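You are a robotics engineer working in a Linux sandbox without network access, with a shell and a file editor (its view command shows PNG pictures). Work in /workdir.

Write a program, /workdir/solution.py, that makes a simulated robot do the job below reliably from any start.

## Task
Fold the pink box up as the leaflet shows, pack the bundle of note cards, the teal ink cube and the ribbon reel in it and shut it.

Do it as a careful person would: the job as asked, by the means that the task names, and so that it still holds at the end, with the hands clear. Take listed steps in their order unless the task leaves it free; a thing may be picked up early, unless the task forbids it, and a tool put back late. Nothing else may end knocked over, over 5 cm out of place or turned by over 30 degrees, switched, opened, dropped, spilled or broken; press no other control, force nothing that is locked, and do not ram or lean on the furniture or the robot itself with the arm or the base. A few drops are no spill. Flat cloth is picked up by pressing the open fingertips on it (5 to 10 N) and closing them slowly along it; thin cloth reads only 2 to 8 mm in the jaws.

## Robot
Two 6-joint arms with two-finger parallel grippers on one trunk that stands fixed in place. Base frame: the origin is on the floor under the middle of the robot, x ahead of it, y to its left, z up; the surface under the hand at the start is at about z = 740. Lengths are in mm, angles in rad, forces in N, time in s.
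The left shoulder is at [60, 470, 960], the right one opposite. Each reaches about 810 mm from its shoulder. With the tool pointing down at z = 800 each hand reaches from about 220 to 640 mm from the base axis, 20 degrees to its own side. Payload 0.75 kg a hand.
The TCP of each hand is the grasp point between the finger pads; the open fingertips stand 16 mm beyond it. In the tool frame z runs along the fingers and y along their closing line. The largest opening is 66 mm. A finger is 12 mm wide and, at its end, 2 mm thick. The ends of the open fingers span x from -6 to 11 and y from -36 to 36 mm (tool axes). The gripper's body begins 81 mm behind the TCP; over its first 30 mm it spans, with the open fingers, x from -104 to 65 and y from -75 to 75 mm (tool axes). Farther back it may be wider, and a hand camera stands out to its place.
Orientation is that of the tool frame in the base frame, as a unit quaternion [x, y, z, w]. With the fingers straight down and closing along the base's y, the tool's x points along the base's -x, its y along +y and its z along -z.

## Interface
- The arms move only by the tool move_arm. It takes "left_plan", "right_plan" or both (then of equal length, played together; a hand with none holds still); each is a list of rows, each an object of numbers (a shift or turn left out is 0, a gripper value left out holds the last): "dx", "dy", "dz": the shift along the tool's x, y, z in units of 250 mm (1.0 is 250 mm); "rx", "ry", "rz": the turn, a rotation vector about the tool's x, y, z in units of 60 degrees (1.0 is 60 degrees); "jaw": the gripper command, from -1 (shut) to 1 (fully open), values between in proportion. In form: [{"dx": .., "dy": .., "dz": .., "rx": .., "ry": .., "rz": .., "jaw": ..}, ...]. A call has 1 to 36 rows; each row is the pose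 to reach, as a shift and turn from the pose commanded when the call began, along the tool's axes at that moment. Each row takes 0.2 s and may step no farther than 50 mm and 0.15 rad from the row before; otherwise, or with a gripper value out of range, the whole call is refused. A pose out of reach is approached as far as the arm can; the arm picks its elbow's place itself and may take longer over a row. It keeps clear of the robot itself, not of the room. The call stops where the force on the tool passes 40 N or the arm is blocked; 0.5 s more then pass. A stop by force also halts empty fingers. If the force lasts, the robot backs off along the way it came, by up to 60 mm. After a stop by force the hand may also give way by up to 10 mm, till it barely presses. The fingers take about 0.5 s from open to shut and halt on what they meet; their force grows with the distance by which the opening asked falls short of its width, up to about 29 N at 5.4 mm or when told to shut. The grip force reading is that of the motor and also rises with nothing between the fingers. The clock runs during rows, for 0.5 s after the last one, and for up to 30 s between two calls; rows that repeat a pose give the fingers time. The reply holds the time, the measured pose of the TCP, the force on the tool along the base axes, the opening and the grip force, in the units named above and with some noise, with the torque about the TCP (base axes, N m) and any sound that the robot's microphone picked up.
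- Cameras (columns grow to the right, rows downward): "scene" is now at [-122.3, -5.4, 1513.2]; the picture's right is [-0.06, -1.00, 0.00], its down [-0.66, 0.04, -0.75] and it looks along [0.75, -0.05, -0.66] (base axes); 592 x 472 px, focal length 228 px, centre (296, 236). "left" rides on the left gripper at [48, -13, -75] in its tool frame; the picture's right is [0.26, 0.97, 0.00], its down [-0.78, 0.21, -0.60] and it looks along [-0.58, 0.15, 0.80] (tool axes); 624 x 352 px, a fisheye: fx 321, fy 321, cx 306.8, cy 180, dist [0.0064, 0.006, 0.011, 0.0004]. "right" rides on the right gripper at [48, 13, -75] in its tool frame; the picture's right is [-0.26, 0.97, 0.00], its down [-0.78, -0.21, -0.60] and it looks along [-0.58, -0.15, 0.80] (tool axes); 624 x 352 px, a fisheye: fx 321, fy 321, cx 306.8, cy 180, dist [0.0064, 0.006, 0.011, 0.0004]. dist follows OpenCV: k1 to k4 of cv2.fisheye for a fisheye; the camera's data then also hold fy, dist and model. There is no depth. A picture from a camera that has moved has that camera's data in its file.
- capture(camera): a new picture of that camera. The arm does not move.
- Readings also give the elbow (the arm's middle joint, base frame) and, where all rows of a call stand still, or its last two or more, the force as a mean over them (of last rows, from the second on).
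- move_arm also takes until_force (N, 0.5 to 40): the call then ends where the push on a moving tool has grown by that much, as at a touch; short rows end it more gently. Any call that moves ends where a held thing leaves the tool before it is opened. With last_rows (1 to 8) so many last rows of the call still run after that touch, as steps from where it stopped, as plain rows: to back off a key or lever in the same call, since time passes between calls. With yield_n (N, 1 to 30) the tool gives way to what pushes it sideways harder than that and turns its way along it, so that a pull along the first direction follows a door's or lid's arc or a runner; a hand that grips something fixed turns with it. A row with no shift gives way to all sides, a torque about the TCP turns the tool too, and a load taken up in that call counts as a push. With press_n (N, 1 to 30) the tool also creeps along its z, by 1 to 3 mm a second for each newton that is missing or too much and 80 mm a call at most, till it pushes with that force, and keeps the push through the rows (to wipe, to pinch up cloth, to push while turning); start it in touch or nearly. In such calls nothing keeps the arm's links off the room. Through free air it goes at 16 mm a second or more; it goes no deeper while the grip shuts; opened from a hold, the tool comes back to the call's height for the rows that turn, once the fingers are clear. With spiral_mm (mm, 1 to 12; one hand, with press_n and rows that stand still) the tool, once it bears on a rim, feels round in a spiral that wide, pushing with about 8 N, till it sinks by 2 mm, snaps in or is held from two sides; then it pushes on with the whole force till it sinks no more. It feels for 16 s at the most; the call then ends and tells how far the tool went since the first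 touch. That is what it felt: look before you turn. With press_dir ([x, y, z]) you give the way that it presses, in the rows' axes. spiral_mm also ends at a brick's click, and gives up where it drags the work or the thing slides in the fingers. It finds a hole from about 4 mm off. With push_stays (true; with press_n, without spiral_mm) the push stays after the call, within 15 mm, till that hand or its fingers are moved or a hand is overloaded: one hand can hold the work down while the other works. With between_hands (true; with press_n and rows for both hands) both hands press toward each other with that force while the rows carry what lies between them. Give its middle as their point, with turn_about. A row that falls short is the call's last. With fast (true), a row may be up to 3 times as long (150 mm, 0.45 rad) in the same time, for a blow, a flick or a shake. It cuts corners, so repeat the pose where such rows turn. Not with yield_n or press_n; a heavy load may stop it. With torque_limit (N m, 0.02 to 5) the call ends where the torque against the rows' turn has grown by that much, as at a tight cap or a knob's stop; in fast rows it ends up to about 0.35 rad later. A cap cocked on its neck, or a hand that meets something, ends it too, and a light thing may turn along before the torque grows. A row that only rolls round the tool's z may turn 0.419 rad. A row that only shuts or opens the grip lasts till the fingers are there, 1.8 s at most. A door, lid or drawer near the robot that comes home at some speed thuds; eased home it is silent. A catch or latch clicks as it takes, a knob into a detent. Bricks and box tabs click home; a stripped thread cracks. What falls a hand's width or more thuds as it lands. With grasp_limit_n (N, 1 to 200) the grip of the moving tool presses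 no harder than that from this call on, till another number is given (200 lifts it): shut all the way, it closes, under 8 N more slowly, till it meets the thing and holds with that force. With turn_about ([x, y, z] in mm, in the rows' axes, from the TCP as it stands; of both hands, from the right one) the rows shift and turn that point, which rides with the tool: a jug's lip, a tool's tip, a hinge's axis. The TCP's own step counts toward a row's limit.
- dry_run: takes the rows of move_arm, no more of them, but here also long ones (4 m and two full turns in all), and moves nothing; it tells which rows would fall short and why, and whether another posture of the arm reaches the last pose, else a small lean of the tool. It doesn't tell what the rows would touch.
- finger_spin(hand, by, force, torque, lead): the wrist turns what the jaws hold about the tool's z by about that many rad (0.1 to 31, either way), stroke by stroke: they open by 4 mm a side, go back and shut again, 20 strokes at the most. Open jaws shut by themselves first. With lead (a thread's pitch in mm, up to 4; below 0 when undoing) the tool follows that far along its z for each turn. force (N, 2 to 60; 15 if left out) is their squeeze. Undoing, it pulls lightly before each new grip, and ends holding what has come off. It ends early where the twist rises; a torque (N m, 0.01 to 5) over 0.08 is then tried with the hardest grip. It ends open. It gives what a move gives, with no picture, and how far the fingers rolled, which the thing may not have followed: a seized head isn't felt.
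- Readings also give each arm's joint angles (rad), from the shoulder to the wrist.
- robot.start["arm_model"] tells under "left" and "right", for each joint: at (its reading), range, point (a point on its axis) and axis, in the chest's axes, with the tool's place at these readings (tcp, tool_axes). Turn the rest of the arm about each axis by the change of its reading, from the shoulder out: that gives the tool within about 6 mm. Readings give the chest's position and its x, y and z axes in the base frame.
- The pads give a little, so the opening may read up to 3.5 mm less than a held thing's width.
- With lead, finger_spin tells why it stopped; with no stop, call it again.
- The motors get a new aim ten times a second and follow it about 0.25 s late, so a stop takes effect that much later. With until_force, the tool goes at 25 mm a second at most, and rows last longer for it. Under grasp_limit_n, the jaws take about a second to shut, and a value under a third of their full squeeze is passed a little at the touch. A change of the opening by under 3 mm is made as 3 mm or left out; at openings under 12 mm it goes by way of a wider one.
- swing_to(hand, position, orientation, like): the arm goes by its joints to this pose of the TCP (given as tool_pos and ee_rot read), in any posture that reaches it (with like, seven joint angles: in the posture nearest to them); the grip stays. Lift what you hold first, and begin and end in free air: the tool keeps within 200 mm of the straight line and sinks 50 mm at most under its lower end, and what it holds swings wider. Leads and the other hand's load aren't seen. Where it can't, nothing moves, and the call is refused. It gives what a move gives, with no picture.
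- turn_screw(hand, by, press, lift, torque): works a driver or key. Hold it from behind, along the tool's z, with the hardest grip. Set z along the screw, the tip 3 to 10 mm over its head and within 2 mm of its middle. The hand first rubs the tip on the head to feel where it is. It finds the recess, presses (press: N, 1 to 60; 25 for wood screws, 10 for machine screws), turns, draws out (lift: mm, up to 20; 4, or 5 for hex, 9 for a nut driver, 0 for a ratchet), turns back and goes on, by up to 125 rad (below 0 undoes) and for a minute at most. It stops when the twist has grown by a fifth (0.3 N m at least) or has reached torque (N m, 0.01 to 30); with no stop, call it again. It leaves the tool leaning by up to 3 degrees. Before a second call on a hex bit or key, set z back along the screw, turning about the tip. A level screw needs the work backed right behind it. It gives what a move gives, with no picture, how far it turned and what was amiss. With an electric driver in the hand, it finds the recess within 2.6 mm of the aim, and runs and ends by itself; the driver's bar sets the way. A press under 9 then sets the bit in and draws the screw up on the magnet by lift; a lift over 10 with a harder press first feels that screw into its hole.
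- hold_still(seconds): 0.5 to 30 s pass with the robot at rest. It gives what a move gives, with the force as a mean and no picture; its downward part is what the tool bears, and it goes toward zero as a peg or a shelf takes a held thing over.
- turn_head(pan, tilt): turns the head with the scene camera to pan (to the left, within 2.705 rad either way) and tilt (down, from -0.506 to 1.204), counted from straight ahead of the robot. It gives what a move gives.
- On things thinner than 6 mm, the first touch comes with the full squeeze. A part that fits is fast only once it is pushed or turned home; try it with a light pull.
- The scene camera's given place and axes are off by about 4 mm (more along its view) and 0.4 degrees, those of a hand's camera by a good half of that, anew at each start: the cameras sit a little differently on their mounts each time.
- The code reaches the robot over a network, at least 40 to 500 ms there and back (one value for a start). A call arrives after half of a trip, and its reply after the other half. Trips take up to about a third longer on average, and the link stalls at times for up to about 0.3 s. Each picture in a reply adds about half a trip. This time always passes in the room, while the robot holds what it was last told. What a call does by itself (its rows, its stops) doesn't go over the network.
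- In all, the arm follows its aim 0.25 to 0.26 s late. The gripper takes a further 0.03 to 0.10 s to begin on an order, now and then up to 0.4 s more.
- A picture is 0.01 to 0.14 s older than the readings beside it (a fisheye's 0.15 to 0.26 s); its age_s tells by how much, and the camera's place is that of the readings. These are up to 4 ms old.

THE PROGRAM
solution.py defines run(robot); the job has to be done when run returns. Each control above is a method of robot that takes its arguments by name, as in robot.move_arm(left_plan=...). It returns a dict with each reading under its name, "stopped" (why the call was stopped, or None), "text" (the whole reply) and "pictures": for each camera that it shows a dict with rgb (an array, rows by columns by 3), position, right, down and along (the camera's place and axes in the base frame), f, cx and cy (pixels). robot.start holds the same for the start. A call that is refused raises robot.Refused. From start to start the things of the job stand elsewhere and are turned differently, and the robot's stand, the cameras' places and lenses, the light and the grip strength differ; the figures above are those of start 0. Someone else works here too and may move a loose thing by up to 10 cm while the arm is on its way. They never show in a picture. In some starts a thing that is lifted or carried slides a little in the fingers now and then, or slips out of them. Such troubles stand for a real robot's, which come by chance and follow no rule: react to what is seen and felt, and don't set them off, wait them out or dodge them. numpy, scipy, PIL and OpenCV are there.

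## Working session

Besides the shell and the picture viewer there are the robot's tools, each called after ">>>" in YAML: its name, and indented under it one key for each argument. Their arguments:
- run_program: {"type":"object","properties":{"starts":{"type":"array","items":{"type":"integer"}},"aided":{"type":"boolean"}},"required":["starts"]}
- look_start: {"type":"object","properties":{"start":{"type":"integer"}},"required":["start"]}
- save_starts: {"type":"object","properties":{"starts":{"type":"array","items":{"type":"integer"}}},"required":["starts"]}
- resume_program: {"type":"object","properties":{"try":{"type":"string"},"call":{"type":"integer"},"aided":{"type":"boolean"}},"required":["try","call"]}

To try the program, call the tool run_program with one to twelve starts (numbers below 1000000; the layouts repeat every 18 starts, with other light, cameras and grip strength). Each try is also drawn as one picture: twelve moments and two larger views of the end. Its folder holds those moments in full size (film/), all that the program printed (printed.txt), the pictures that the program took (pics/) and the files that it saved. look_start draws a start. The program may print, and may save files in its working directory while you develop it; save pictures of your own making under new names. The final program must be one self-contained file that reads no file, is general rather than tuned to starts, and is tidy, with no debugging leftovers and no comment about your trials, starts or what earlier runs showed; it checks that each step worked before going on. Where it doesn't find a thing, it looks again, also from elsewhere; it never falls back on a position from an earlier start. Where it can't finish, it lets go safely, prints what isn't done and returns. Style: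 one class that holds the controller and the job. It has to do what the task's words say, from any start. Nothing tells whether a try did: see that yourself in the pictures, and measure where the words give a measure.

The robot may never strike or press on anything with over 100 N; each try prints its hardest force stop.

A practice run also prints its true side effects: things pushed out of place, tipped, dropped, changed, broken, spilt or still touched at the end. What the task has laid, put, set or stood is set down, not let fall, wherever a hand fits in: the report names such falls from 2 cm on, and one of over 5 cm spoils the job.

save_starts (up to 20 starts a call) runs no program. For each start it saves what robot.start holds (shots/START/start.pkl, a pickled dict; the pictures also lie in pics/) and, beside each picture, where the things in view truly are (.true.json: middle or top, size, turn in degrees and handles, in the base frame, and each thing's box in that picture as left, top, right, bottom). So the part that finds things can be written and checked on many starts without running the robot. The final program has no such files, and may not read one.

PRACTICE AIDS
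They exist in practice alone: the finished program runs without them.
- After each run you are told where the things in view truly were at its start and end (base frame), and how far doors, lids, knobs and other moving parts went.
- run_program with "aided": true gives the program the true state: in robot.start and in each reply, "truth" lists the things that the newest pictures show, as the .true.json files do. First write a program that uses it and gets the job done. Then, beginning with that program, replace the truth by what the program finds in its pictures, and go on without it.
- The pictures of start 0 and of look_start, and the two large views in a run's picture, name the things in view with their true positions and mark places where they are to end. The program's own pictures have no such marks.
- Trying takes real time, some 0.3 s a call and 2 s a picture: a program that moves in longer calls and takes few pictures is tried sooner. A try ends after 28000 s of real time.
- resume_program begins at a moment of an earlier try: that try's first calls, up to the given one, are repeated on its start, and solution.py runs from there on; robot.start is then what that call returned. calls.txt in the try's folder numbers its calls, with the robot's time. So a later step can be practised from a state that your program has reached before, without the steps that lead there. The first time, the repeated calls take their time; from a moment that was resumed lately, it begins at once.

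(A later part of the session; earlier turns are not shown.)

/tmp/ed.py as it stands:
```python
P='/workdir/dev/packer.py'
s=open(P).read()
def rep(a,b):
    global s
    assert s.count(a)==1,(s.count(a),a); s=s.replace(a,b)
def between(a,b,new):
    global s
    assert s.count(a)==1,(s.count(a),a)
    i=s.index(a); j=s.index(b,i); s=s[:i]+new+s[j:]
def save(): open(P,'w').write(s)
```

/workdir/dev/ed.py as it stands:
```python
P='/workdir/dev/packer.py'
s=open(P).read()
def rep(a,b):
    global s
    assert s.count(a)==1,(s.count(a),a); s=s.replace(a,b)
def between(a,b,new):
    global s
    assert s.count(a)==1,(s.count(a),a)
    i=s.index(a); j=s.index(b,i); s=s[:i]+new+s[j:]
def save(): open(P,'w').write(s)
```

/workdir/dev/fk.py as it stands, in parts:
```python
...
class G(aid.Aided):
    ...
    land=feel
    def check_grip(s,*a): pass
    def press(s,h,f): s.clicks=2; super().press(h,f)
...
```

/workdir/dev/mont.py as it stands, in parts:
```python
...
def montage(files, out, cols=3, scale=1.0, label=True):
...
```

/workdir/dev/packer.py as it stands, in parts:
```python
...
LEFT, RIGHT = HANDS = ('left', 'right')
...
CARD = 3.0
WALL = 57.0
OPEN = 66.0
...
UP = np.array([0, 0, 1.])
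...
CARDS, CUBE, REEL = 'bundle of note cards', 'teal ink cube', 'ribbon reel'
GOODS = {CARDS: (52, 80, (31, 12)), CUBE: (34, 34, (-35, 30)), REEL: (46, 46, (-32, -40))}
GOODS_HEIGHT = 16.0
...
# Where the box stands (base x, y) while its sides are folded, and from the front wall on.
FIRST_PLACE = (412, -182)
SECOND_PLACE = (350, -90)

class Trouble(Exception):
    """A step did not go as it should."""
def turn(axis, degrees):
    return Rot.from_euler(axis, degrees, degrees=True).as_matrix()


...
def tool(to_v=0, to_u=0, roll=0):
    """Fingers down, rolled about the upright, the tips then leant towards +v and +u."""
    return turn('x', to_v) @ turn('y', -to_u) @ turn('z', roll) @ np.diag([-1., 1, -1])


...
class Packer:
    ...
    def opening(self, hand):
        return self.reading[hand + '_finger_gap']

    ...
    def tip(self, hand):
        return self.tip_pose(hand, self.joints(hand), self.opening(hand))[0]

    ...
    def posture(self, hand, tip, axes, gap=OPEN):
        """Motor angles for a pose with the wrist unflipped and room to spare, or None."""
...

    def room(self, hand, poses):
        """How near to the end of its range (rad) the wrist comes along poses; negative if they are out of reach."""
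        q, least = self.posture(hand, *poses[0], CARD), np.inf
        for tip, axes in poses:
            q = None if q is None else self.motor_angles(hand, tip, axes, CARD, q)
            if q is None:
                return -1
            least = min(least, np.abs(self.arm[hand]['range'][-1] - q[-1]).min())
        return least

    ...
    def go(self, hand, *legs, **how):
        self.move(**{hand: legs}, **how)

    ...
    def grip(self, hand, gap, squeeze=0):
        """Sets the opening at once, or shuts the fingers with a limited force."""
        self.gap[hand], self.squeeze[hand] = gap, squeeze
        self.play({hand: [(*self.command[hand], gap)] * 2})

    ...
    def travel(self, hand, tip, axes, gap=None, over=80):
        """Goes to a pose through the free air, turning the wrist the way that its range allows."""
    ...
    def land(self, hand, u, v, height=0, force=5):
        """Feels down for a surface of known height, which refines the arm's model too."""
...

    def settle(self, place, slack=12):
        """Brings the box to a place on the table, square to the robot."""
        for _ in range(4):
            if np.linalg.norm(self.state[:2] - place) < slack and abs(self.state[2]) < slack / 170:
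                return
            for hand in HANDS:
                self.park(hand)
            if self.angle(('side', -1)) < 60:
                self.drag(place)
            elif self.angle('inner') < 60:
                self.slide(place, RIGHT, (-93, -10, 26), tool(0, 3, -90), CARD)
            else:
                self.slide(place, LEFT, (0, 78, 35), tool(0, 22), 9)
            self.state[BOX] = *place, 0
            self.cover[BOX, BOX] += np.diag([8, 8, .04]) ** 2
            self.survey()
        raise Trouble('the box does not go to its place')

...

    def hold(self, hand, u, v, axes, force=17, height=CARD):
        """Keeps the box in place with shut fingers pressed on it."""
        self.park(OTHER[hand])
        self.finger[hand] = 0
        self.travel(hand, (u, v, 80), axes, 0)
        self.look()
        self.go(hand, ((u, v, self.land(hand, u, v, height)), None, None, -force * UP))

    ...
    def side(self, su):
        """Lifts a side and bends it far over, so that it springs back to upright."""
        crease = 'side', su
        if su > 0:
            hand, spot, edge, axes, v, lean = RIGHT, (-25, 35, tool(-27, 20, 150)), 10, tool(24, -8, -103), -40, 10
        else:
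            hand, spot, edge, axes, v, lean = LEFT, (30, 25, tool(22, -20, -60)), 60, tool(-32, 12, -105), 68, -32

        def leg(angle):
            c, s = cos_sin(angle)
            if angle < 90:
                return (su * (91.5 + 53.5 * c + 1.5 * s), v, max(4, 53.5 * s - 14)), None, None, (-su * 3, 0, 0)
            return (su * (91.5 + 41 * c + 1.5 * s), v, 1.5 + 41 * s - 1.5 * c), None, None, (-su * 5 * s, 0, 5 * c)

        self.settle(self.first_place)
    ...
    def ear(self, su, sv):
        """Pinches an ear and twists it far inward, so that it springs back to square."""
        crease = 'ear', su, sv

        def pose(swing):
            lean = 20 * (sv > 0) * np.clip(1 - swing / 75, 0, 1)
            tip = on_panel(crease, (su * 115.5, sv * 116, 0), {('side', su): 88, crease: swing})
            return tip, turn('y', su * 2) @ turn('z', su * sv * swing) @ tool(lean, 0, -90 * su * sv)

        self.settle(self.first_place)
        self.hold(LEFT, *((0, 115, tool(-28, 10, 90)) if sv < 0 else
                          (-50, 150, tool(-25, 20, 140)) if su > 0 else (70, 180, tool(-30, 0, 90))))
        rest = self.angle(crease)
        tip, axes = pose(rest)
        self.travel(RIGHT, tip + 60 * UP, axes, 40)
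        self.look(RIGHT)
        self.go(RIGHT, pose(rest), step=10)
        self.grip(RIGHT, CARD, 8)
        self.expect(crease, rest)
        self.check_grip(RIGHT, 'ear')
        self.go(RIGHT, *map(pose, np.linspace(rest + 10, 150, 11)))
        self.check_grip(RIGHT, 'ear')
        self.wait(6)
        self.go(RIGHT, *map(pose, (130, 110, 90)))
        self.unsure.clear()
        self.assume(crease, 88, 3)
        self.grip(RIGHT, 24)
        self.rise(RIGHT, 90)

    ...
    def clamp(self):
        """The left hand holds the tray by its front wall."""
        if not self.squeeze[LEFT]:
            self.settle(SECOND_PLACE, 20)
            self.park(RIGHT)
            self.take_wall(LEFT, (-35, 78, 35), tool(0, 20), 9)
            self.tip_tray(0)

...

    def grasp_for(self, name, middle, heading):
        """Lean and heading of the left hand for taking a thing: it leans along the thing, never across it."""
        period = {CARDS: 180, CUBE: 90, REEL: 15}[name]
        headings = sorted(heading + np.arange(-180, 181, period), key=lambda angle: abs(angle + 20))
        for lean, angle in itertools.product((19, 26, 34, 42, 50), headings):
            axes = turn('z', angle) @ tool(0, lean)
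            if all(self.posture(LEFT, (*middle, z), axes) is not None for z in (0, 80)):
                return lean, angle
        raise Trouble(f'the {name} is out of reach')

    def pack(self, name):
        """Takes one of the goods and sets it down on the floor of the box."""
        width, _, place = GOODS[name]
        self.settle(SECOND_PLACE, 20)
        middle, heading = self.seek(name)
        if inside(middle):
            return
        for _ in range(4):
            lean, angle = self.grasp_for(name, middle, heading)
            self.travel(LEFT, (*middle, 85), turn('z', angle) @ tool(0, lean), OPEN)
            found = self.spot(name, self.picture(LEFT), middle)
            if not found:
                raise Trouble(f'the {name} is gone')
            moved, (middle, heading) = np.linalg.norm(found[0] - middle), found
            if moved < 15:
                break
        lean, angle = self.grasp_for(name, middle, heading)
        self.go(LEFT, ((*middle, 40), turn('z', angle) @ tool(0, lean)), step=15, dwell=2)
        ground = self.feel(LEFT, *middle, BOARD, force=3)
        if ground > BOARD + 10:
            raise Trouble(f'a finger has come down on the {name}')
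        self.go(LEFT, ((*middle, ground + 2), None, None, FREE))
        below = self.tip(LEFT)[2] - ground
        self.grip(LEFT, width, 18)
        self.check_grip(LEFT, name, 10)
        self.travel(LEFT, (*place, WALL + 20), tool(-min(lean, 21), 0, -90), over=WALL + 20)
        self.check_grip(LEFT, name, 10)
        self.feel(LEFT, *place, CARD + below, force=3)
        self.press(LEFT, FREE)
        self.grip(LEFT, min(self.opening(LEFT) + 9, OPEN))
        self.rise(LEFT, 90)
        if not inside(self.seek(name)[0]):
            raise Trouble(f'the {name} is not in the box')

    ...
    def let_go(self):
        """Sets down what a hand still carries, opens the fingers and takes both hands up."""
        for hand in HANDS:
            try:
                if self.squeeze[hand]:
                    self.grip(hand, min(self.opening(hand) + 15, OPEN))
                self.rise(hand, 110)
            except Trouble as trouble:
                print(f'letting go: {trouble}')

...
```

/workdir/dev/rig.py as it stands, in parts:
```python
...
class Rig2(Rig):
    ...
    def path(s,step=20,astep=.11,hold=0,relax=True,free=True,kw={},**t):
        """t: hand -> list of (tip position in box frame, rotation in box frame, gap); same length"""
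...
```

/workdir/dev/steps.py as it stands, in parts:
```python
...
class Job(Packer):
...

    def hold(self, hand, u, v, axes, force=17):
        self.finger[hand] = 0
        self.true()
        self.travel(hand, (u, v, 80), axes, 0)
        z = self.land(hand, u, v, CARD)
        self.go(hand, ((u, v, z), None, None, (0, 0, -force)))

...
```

```bash
cd /workdir/dev; cat > /tmp/e.py <<'E'
from ed import *
rep("SECOND_PLACE = (350, -90)","SECOND_PLACE = (350, -82)")
rep("CARDS: (52, 80, (31, 12)), CUBE: (34, 34, (-35, 30)), REEL: (46, 46, (-32, -40))","CARDS: (52, 80, (31, 10)), CUBE: (34, 34, (-35, 32)), REEL: (46, 46, (-32, -24))")
rep('''    def room(self, hand, poses):''','''    def stretch(self, hand, spot, axes, heights=(-10, 110)):
        """The axes, leant further away from the shoulder where a spot is out of reach without that."""
        for extra in range(0, 21, 3):
            leant = turn('x', -extra if hand == LEFT else extra) @ axes
            if all(self.posture(hand, (*spot, z), leant) is not None for z in heights):
                return leant
        raise Trouble(f'the {hand} hand cannot reach {np.round(spot)}')

    def room(self, hand, poses):''')
rep("self.travel(hand, (u, v, 80), axes, 0)","self.travel(hand, (u, v, 80), self.stretch(hand, (u, v), axes), 0)")
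rep("def hold(self, hand, u, v, axes, force=17, height=CARD):","def hold(self, hand, u, v, axes, force=17):")
rep("self.land(hand, u, v, height)), None, None, -force * UP))","self.land(hand, u, v, CARD)), None, None, -force * UP))")
rep("(-25, 35, tool(-27, 20, 150))","(-25, 35, tool(-31, 20, 150))")
rep("tool(-32, 12, -105), 68, -32","tool(-32, 12, -105), 68, -35")
rep("(70, 180, tool(-30, 0, 90))","(70, 180, tool(-33, 0, 90))")
rep("product((19, 26, 34, 42, 50), headings)","product((21, 28, 35, 42, 50), headings)")
rep("self.travel(LEFT, (*place, WALL + 20), tool(-min(lean, 21), 0, -90), over=WALL + 20)","self.travel(LEFT, (*place, WALL + 20), self.stretch(LEFT, place, tool(-21, 0, -90)), over=WALL + 20)")
rep("        lean, angle = self.grasp_for(name, middle, heading)\n        self.go(LEFT, ((*middle, 40), turn('z', angle) @ tool(0, lean)), step=15, dwell=2)","        self.go(LEFT, ((*middle, 40), self.grasp_for(name, middle, heading)), step=15, dwell=2)")
rep("""            lean, angle = self.grasp_for(name, middle, heading)
            self.travel(LEFT, (*middle, 85), turn('z', angle) @ tool(0, lean), OPEN)""","""            self.travel(LEFT, (*middle, 85), self.grasp_for(name, middle, heading), OPEN)""")
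rep("Lean and heading of the left hand for taking a thing: it leans","The left hand's axes for taking a thing: it leans")
rep("for z in (0, 80)):\n                return lean, angle","for z in (-5, 110)):\n                return axes")
s2=s.count("SECOND_PLACE, 20)")
import ed; ed.s=ed.s.replace("SECOND_PLACE, 20)","SECOND_PLACE, 18)")
rep('''                if self.squeeze[hand]:
                    self.grip(hand, min''','''                if self.squeeze[hand] and self.opening(hand) > 15:
                    u, v, z = self.tip(hand)
                    for aim in np.arange(z - 6, -6, -6):
                        self.go(hand, ((u, v, aim), None, None, -3 * UP), step=3)
                        if self.tip(hand)[2] > aim + 4:
                            break
                if self.squeeze[hand]:
                    self.grip(hand, min''')
save()
E
PYTHONPATH=. python3 /tmp/e.py; cd ..; sed -i 's/    def check_grip(s,\*a): pass/    def check_grip(s,*a): pass\n    def shove(s,h,*l,step=5): s.go(h,*l,step=step)/' dev/fk.py; (python3 dev/fk.py 10 25 10 -22 > /tmp/a 2>&1 &  python3 dev/fk.py 0 25 -10 12 > /tmp/b 2>&1; wait); cat /tmp/a; echo; cat /tmp/b; grep -h SPOT runs/082_start*/log.txt | awk '{n=$3; for(i=1;i<=NF;i++) if($i=="scene"||$i=="left"){c=$i; sc=$(i+1)}; k=n" "c; a[k]=a[k]" "sc} END{for(k in a) print k,a[k]}'
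```

```text
left -9 low bracket side>hold>park>travel>rise:458
front>lift>stroke:818 24 finger eye
front>lift>stroke:820 24 finger eye
fake done 330 calls 867 s
   reach d up a side[1] left side>hold:796 1.137 0.957 2.493
   reach  up a side[-1] left side>hold>park>travel>rise:458 1.136 0.961 2.495
   reach  up a side[-1] left >side:867 1.113 0.797 0.767
   reach  an ear[-1, 1] left ear>hold:796 1.112 0.863 2.038
   reach e front wall[] left front>hold>park>travel>rise:458 1.109 0.831 2.096
   reach f note cards'] left >pack:1109 1.131 0.745 0.742
   reach f note cards'] left >pack:1110 1.127 0.757 0.74
   reach f note cards'] left pack>rise:458 1.125 0.706 0.743
   reach 'ribbon reel'] left >pack:1109 1.113 0.785 0.608
   reach 'ribbon reel'] left >pack:1110 1.108 0.796 0.602
   reach 'ribbon reel'] left pack>rise:458 1.105 0.749 0.61

front>lift>stroke:818 24 finger eye
front>lift>stroke:820 24 finger eye
fake done 331 calls 872 s
ribbon left  0.79 0.82 0.87 0.85 0.86
teal left  0.80 0.86 0.89 0.82 0.88
teal scene  0.94 0.94 0.91 0.94 0.94 0.93 0.92 0.93 0.94 0.93
bundle scene  0.81 0.82 0.81 0.83 0.80 0.82 0.73 0.71 0.82 0.80
bundle left  0.45 0.63 0.55 0.63 0.59
ribbon scene  0.78 0.85 0.72 0.83 0.76 0.84 0.76 0.88 0.76 0.83
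```

```bash
cd /workdir/dev; cat > /tmp/e.py <<'E'
from ed import *
rep("(-25, 35, tool(-31, 20, 150)), 10, tool(24, -8, -103), -40, 10","(-25, 62, tool(-28, 20, 150)), 35, tool(24, -8, -103), -18, 14")
save()
E
PYTHONPATH=. python3 /tmp/e.py; cd ..; (python3 dev/fk.py 10 25 10 -22 > /tmp/a 2>&1 &  python3 dev/fk.py 0 25 10 12 > /tmp/b 2>&1; wait); cat /tmp/a | head -8; echo; cat /tmp/b; grep -h "SPOT.*bundle.*left" runs/08[2]_start*/log.txt runs/079*/log.txt | cut -c1-150; for s in 6 2; do grep -E "=== STEP" runs/082_start$s/log.txt | awk '{printf "%s:%s ",$4,$1}'; echo; done
```

```text
front>lift>stroke:818 24 finger eye
front>lift>stroke:820 24 finger eye
fake done 330 calls 867 s
   reach d up a side[1] left side>hold:796 1.117 0.875 2.384
   reach  up a side[-1] left side>hold>park>travel>rise:458 1.116 0.858 2.404
   reach  up a side[-1] left >side:867 1.113 0.798 0.766
   reach  an ear[-1, 1] left ear>hold:796 1.112 0.864 2.039
   reach e front wall[] left front>hold>park>travel>rise:458 1.109 0.832 2.096

front>lift>stroke:818 24 finger eye
front>lift>stroke:820 24 finger eye
fake done 332 calls 864 s
   reach n an ear[1, 1] right >ear:902 1.176 0.546 2.166
414 SPOT bundle of note cards left 0.45 [175.6 330.4] -22 true [168.  334.3  17. ] -21 t0
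408 SPOT bundle of note cards left 0.63 [ -9.8 253.1] 14 true [-17.4 257.5  17. ] 17 t0
395 SPOT bundle of note cards left 0.55 [138.2 200.2] -18 true [130.5 203.9  17. ] -14 t0
429 SPOT bundle of note cards left 0.63 [ -8.4 210.2] -2 true [-19.1 212.9  17. ] 0 t0
426 SPOT bundle of note cards left 0.59 [207.4 164.2] -30 true [202.4 167.2  17. ] -29 t0
413 SPOT bundle of note cards left 0.56 [257.6 230.2] -14 true [246.1 229.3  17. ] -13 t0
467 SPOT bundle of note cards left 0.47 [134.8 175.2] 2 true [120.3 174.8  17. ] 5 t0
412 SPOT bundle of note cards left 0.53 [176.6 187.6] -6 true [160.2 191.3  17. ] -5 t0
377 SPOT bundle of note cards left 0.63 [ 96. 238.] -22 true [ 90.2 241.   17. ] -20 t0
0:0 1:4 2:78 3:125 4:174 5:192 6:210 7:230 8:251 9:317 10:356 11:376 12:391 13:405 14:420 15:442 16:462 17:482 
0:0 1:4 2:60 3:108 4:178 5:196 6:214 7:233 8:254 9:320 10:359 11:379 12:394 13:408 14:423 15:445 16:465 17:485 
```

```bash
cd /workdir; python3 - <<'E'
import sys,glob,re; sys.path.insert(0,'dev'); import mont
fs=[]
for r,n in (('082_start12',None),('082_start2',None),('079_start10',None)):
    L=open(f'runs/{r}/log.txt').read()
    for m in re.finditer(r'(\d+) SPOT (bundle|teal)[a-z ]* left',L):
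        n=int(m[1]); c=[f for f in glob.glob(f'runs/{r}/pics/*_left.png') if abs(int(f.split('/')[-1][:3])-n)<=1]; print(r,n,c); fs+=c[:1]
mont.montage(fs,'/tmp/m.png',2,.8)
E
grep -h "SPOT.*scene" runs/082_start*/log.txt | awk 'NR%2==1' | cut -c1-120 | head -15; grep -h "SPOT [tr].*left" runs/082_start*/log.txt | cut -c1-120
```

```text
082_start12 414 []
082_start12 435 []
082_start2 429 []
082_start2 449 []
079_start10 467 []
079_start10 487 []
412 SPOT bundle of note cards scene 0.81 [171.6 329.4] -22 true [168.  334.3  17. ] -21 t0
433 SPOT teal ink cube scene 0.94 [ 84.4 361.3] -20 true [ 83.4 366.3  17. ] -21 t0
453 SPOT ribbon reel scene 0.78 [ 17.2 392.2] 0 true [ 12.3 393.5  17. ] -21 t0
406 SPOT bundle of note cards scene 0.81 [-11.8 250.1] 18 true [-17.4 257.5  17. ] 17 t0
426 SPOT teal ink cube scene 0.91 [ 74.6 275.5] 20 true [ 71.  284.5  17. ] 18 t0
446 SPOT ribbon reel scene 0.72 [149.4 298.4] 0 true [143.7 307.7  17. ] 17 t0
393 SPOT bundle of note cards scene 0.80 [131.2 201.2] -14 true [130.5 203.9  17. ] -14 t0
414 SPOT teal ink cube scene 0.94 [ 39.9 222.3] -15 true [ 41.4 226.3  17. ] -15 t0
434 SPOT ribbon reel scene 0.76 [-28.9 243. ] 0 true [-31.2 245.1  17. ] -15 t0
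427 SPOT bundle of note cards scene 0.73 [-15.4 210.2] 2 true [-19.1 212.9  17. ] 0 t0
447 SPOT teal ink cube scene 0.92 [ 73.1 209.6] 5 true [ 73.4 213.5  17. ] 0 t0
467 SPOT ribbon reel scene 0.76 [151.9 210.5] 0 true [149.3 215.1  17. ] 0 t0
424 SPOT bundle of note cards scene 0.82 [201.4 168.2] -30 true [202.4 167.2  17. ] -29 t0
444 SPOT teal ink cube scene 0.94 [119.9 211.6] -30 true [123.  211.5  17. ] -29 t0
464 SPOT ribbon reel scene 0.76 [ 56.7 250.4] 0 true [ 56.8 248.5  17. ] -29 t0
435 SPOT teal ink cube left 0.80 [ 89.4 364.3] -20 true [ 83.4 366.3  17. ] -21 t0
455 SPOT ribbon reel left 0.79 [ 19.7 392.7] 0 true [ 12.3 393.5  17. ] -21 t0
428 SPOT teal ink cube left 0.86 [ 73.6 276.5] 15 true [ 71.  284.5  17. ] 18 t0
448 SPOT ribbon reel left 0.82 [148.9 297.9] 0 true [143.7 307.7  17. ] 17 t0
416 SPOT teal ink cube left 0.89 [ 41.9 224.3] -15 true [ 41.4 226.3  17. ] -15 t0
436 SPOT ribbon reel left 0.87 [-29.4 243.5] 0 true [-31.2 245.1  17. ] -15 t0
449 SPOT teal ink cube left 0.82 [ 75.1 209.6] 5 true [ 73.4 213.5  17. ] 0 t0
469 SPOT ribbon reel left 0.85 [151.4 209. ] 0 true [149.3 215.1  17. ] 0 t0
446 SPOT teal ink cube left 0.88 [120.9 212.6] -30 true [123.  211.5  17. ] -29 t0
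466 SPOT ribbon reel left 0.86 [ 55.2 249.9] 0 true [ 56.8 248.5  17. ] -29 t0Traceback (most recent call last):
  File "<stdin>", line 7, in <module>
  File "/workdir/dev/mont.py", line 10, in montage
    h=max(i.shape[0] for i in ims); w=max(i.shape[1] for i in ims)
ValueError: max() iterable argument is empty
```

View /tmp/m.png

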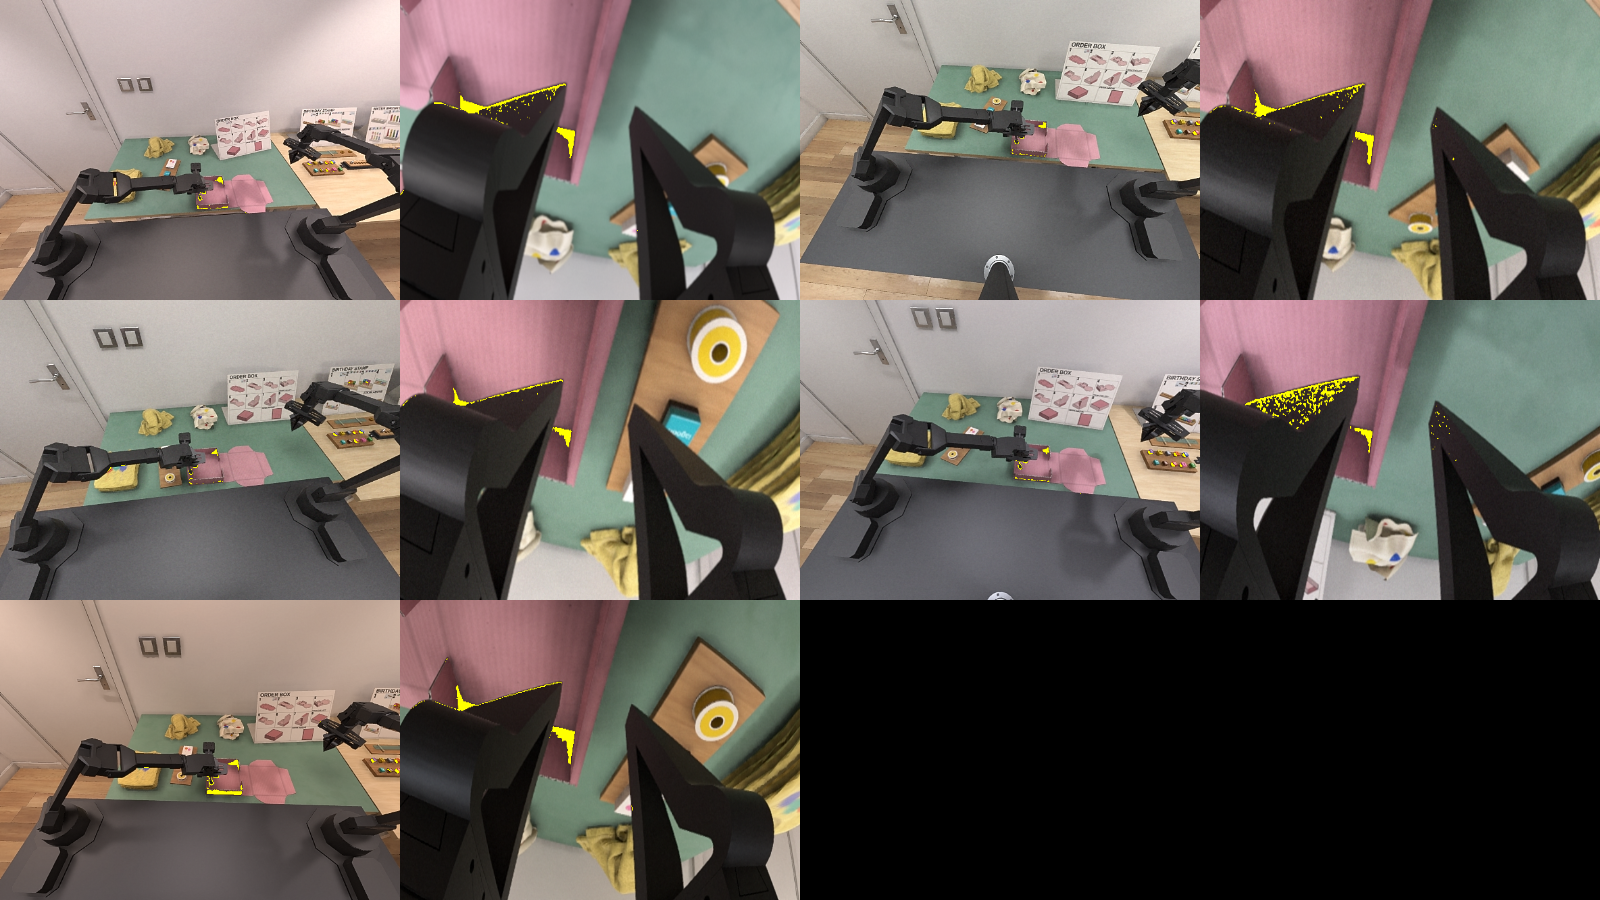

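```bash
cd /workdir; ls runs/082_start12/pics | grep left.png | tail -9 | tr '\n' ' '; python3 - <<'E'
import sys,glob; sys.path.insert(0,'dev'); import mont
fs=[]
for r in ('082_start12','082_start2'):
    L=sorted(glob.glob(f'runs/{r}/pics/*_left.png')); fs+=L[-5:-3]
mont.montage(fs,'/tmp/m.png',2,.8)
E
```

```text
335_left.png 357_left.png 374_left.png 379_left.png 444_left.png 465_left.png 485_left.png 505_left.png 521_left.png 
```

View /tmp/m.png

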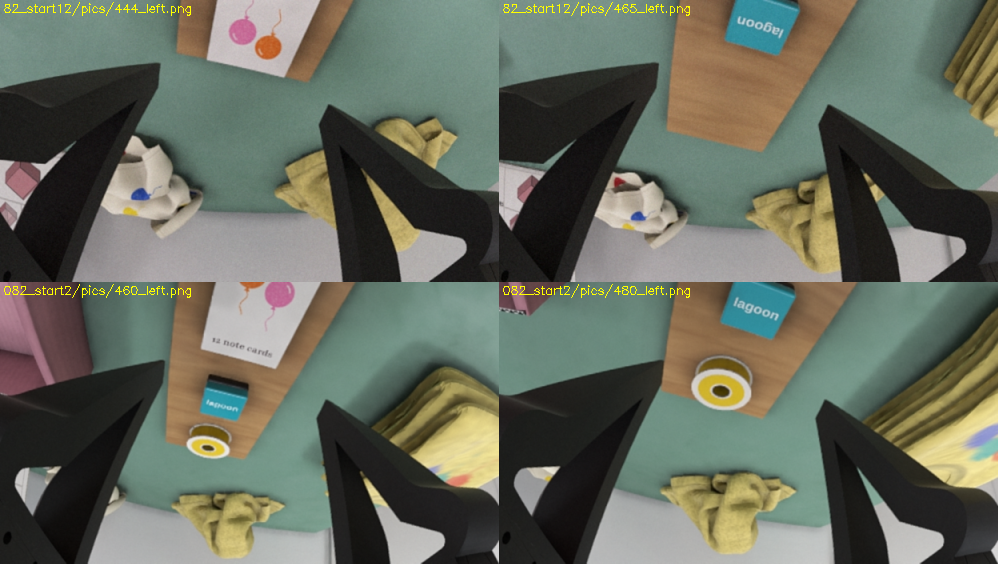

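```bash
cd /workdir/dev; cat > /tmp/e.py <<'E'
from ed import *
rep("FIRST_PLACE = (412, -182)","FIRST_PLACE = (411, -186)")
rep("def settle(self, place, slack=12):","def settle(self, place, slack=11):")
between('''    def grasp_for(self''','''    def pack(self''','''    def grasp_for(self, name, middle, heading):
        """A point from which the left hand sees a thing, and its axes: it leans along the thing, never across it."""
        period = {CARDS: 180, CUBE: 90, REEL: 15}[name]
        headings = sorted(heading + np.arange(-180, 181, period), key=lambda angle: abs(angle + 20))
        for lean, angle in itertools.product((21, 28, 35, 42, 50), headings):
            view, axes = (*middle, 0) + turn('z', angle) @ (-50, 0, 85), turn('z', angle) @ tool(0, lean)
            if all(self.posture(LEFT, tip, axes) is not None for tip in (view, (*middle, -5), (*middle, 110))):
                return view, axes
        raise Trouble(f'the {name} is out of reach')

''')
rep("self.travel(LEFT, (*middle, 85), self.grasp_for(name, middle, heading), OPEN)","self.travel(LEFT, *self.grasp_for(name, middle, heading), OPEN)")
rep("self.grasp_for(name, middle, heading)), step=15","self.grasp_for(name, middle, heading)[1]), step=15")
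save()
E
PYTHONPATH=. python3 /tmp/e.py; cd ..; for s in 12 10 0 5; do python3 dev/fk.py $s 2>&1 | grep -v "finger eye" & if [ $s = 10 ]; then wait; fi; done; wait
```

```text
fake done 331 calls 870 s
fake done 331 calls 869 s
fake done 331 calls 869 s
fake done 331 calls 867 s
```

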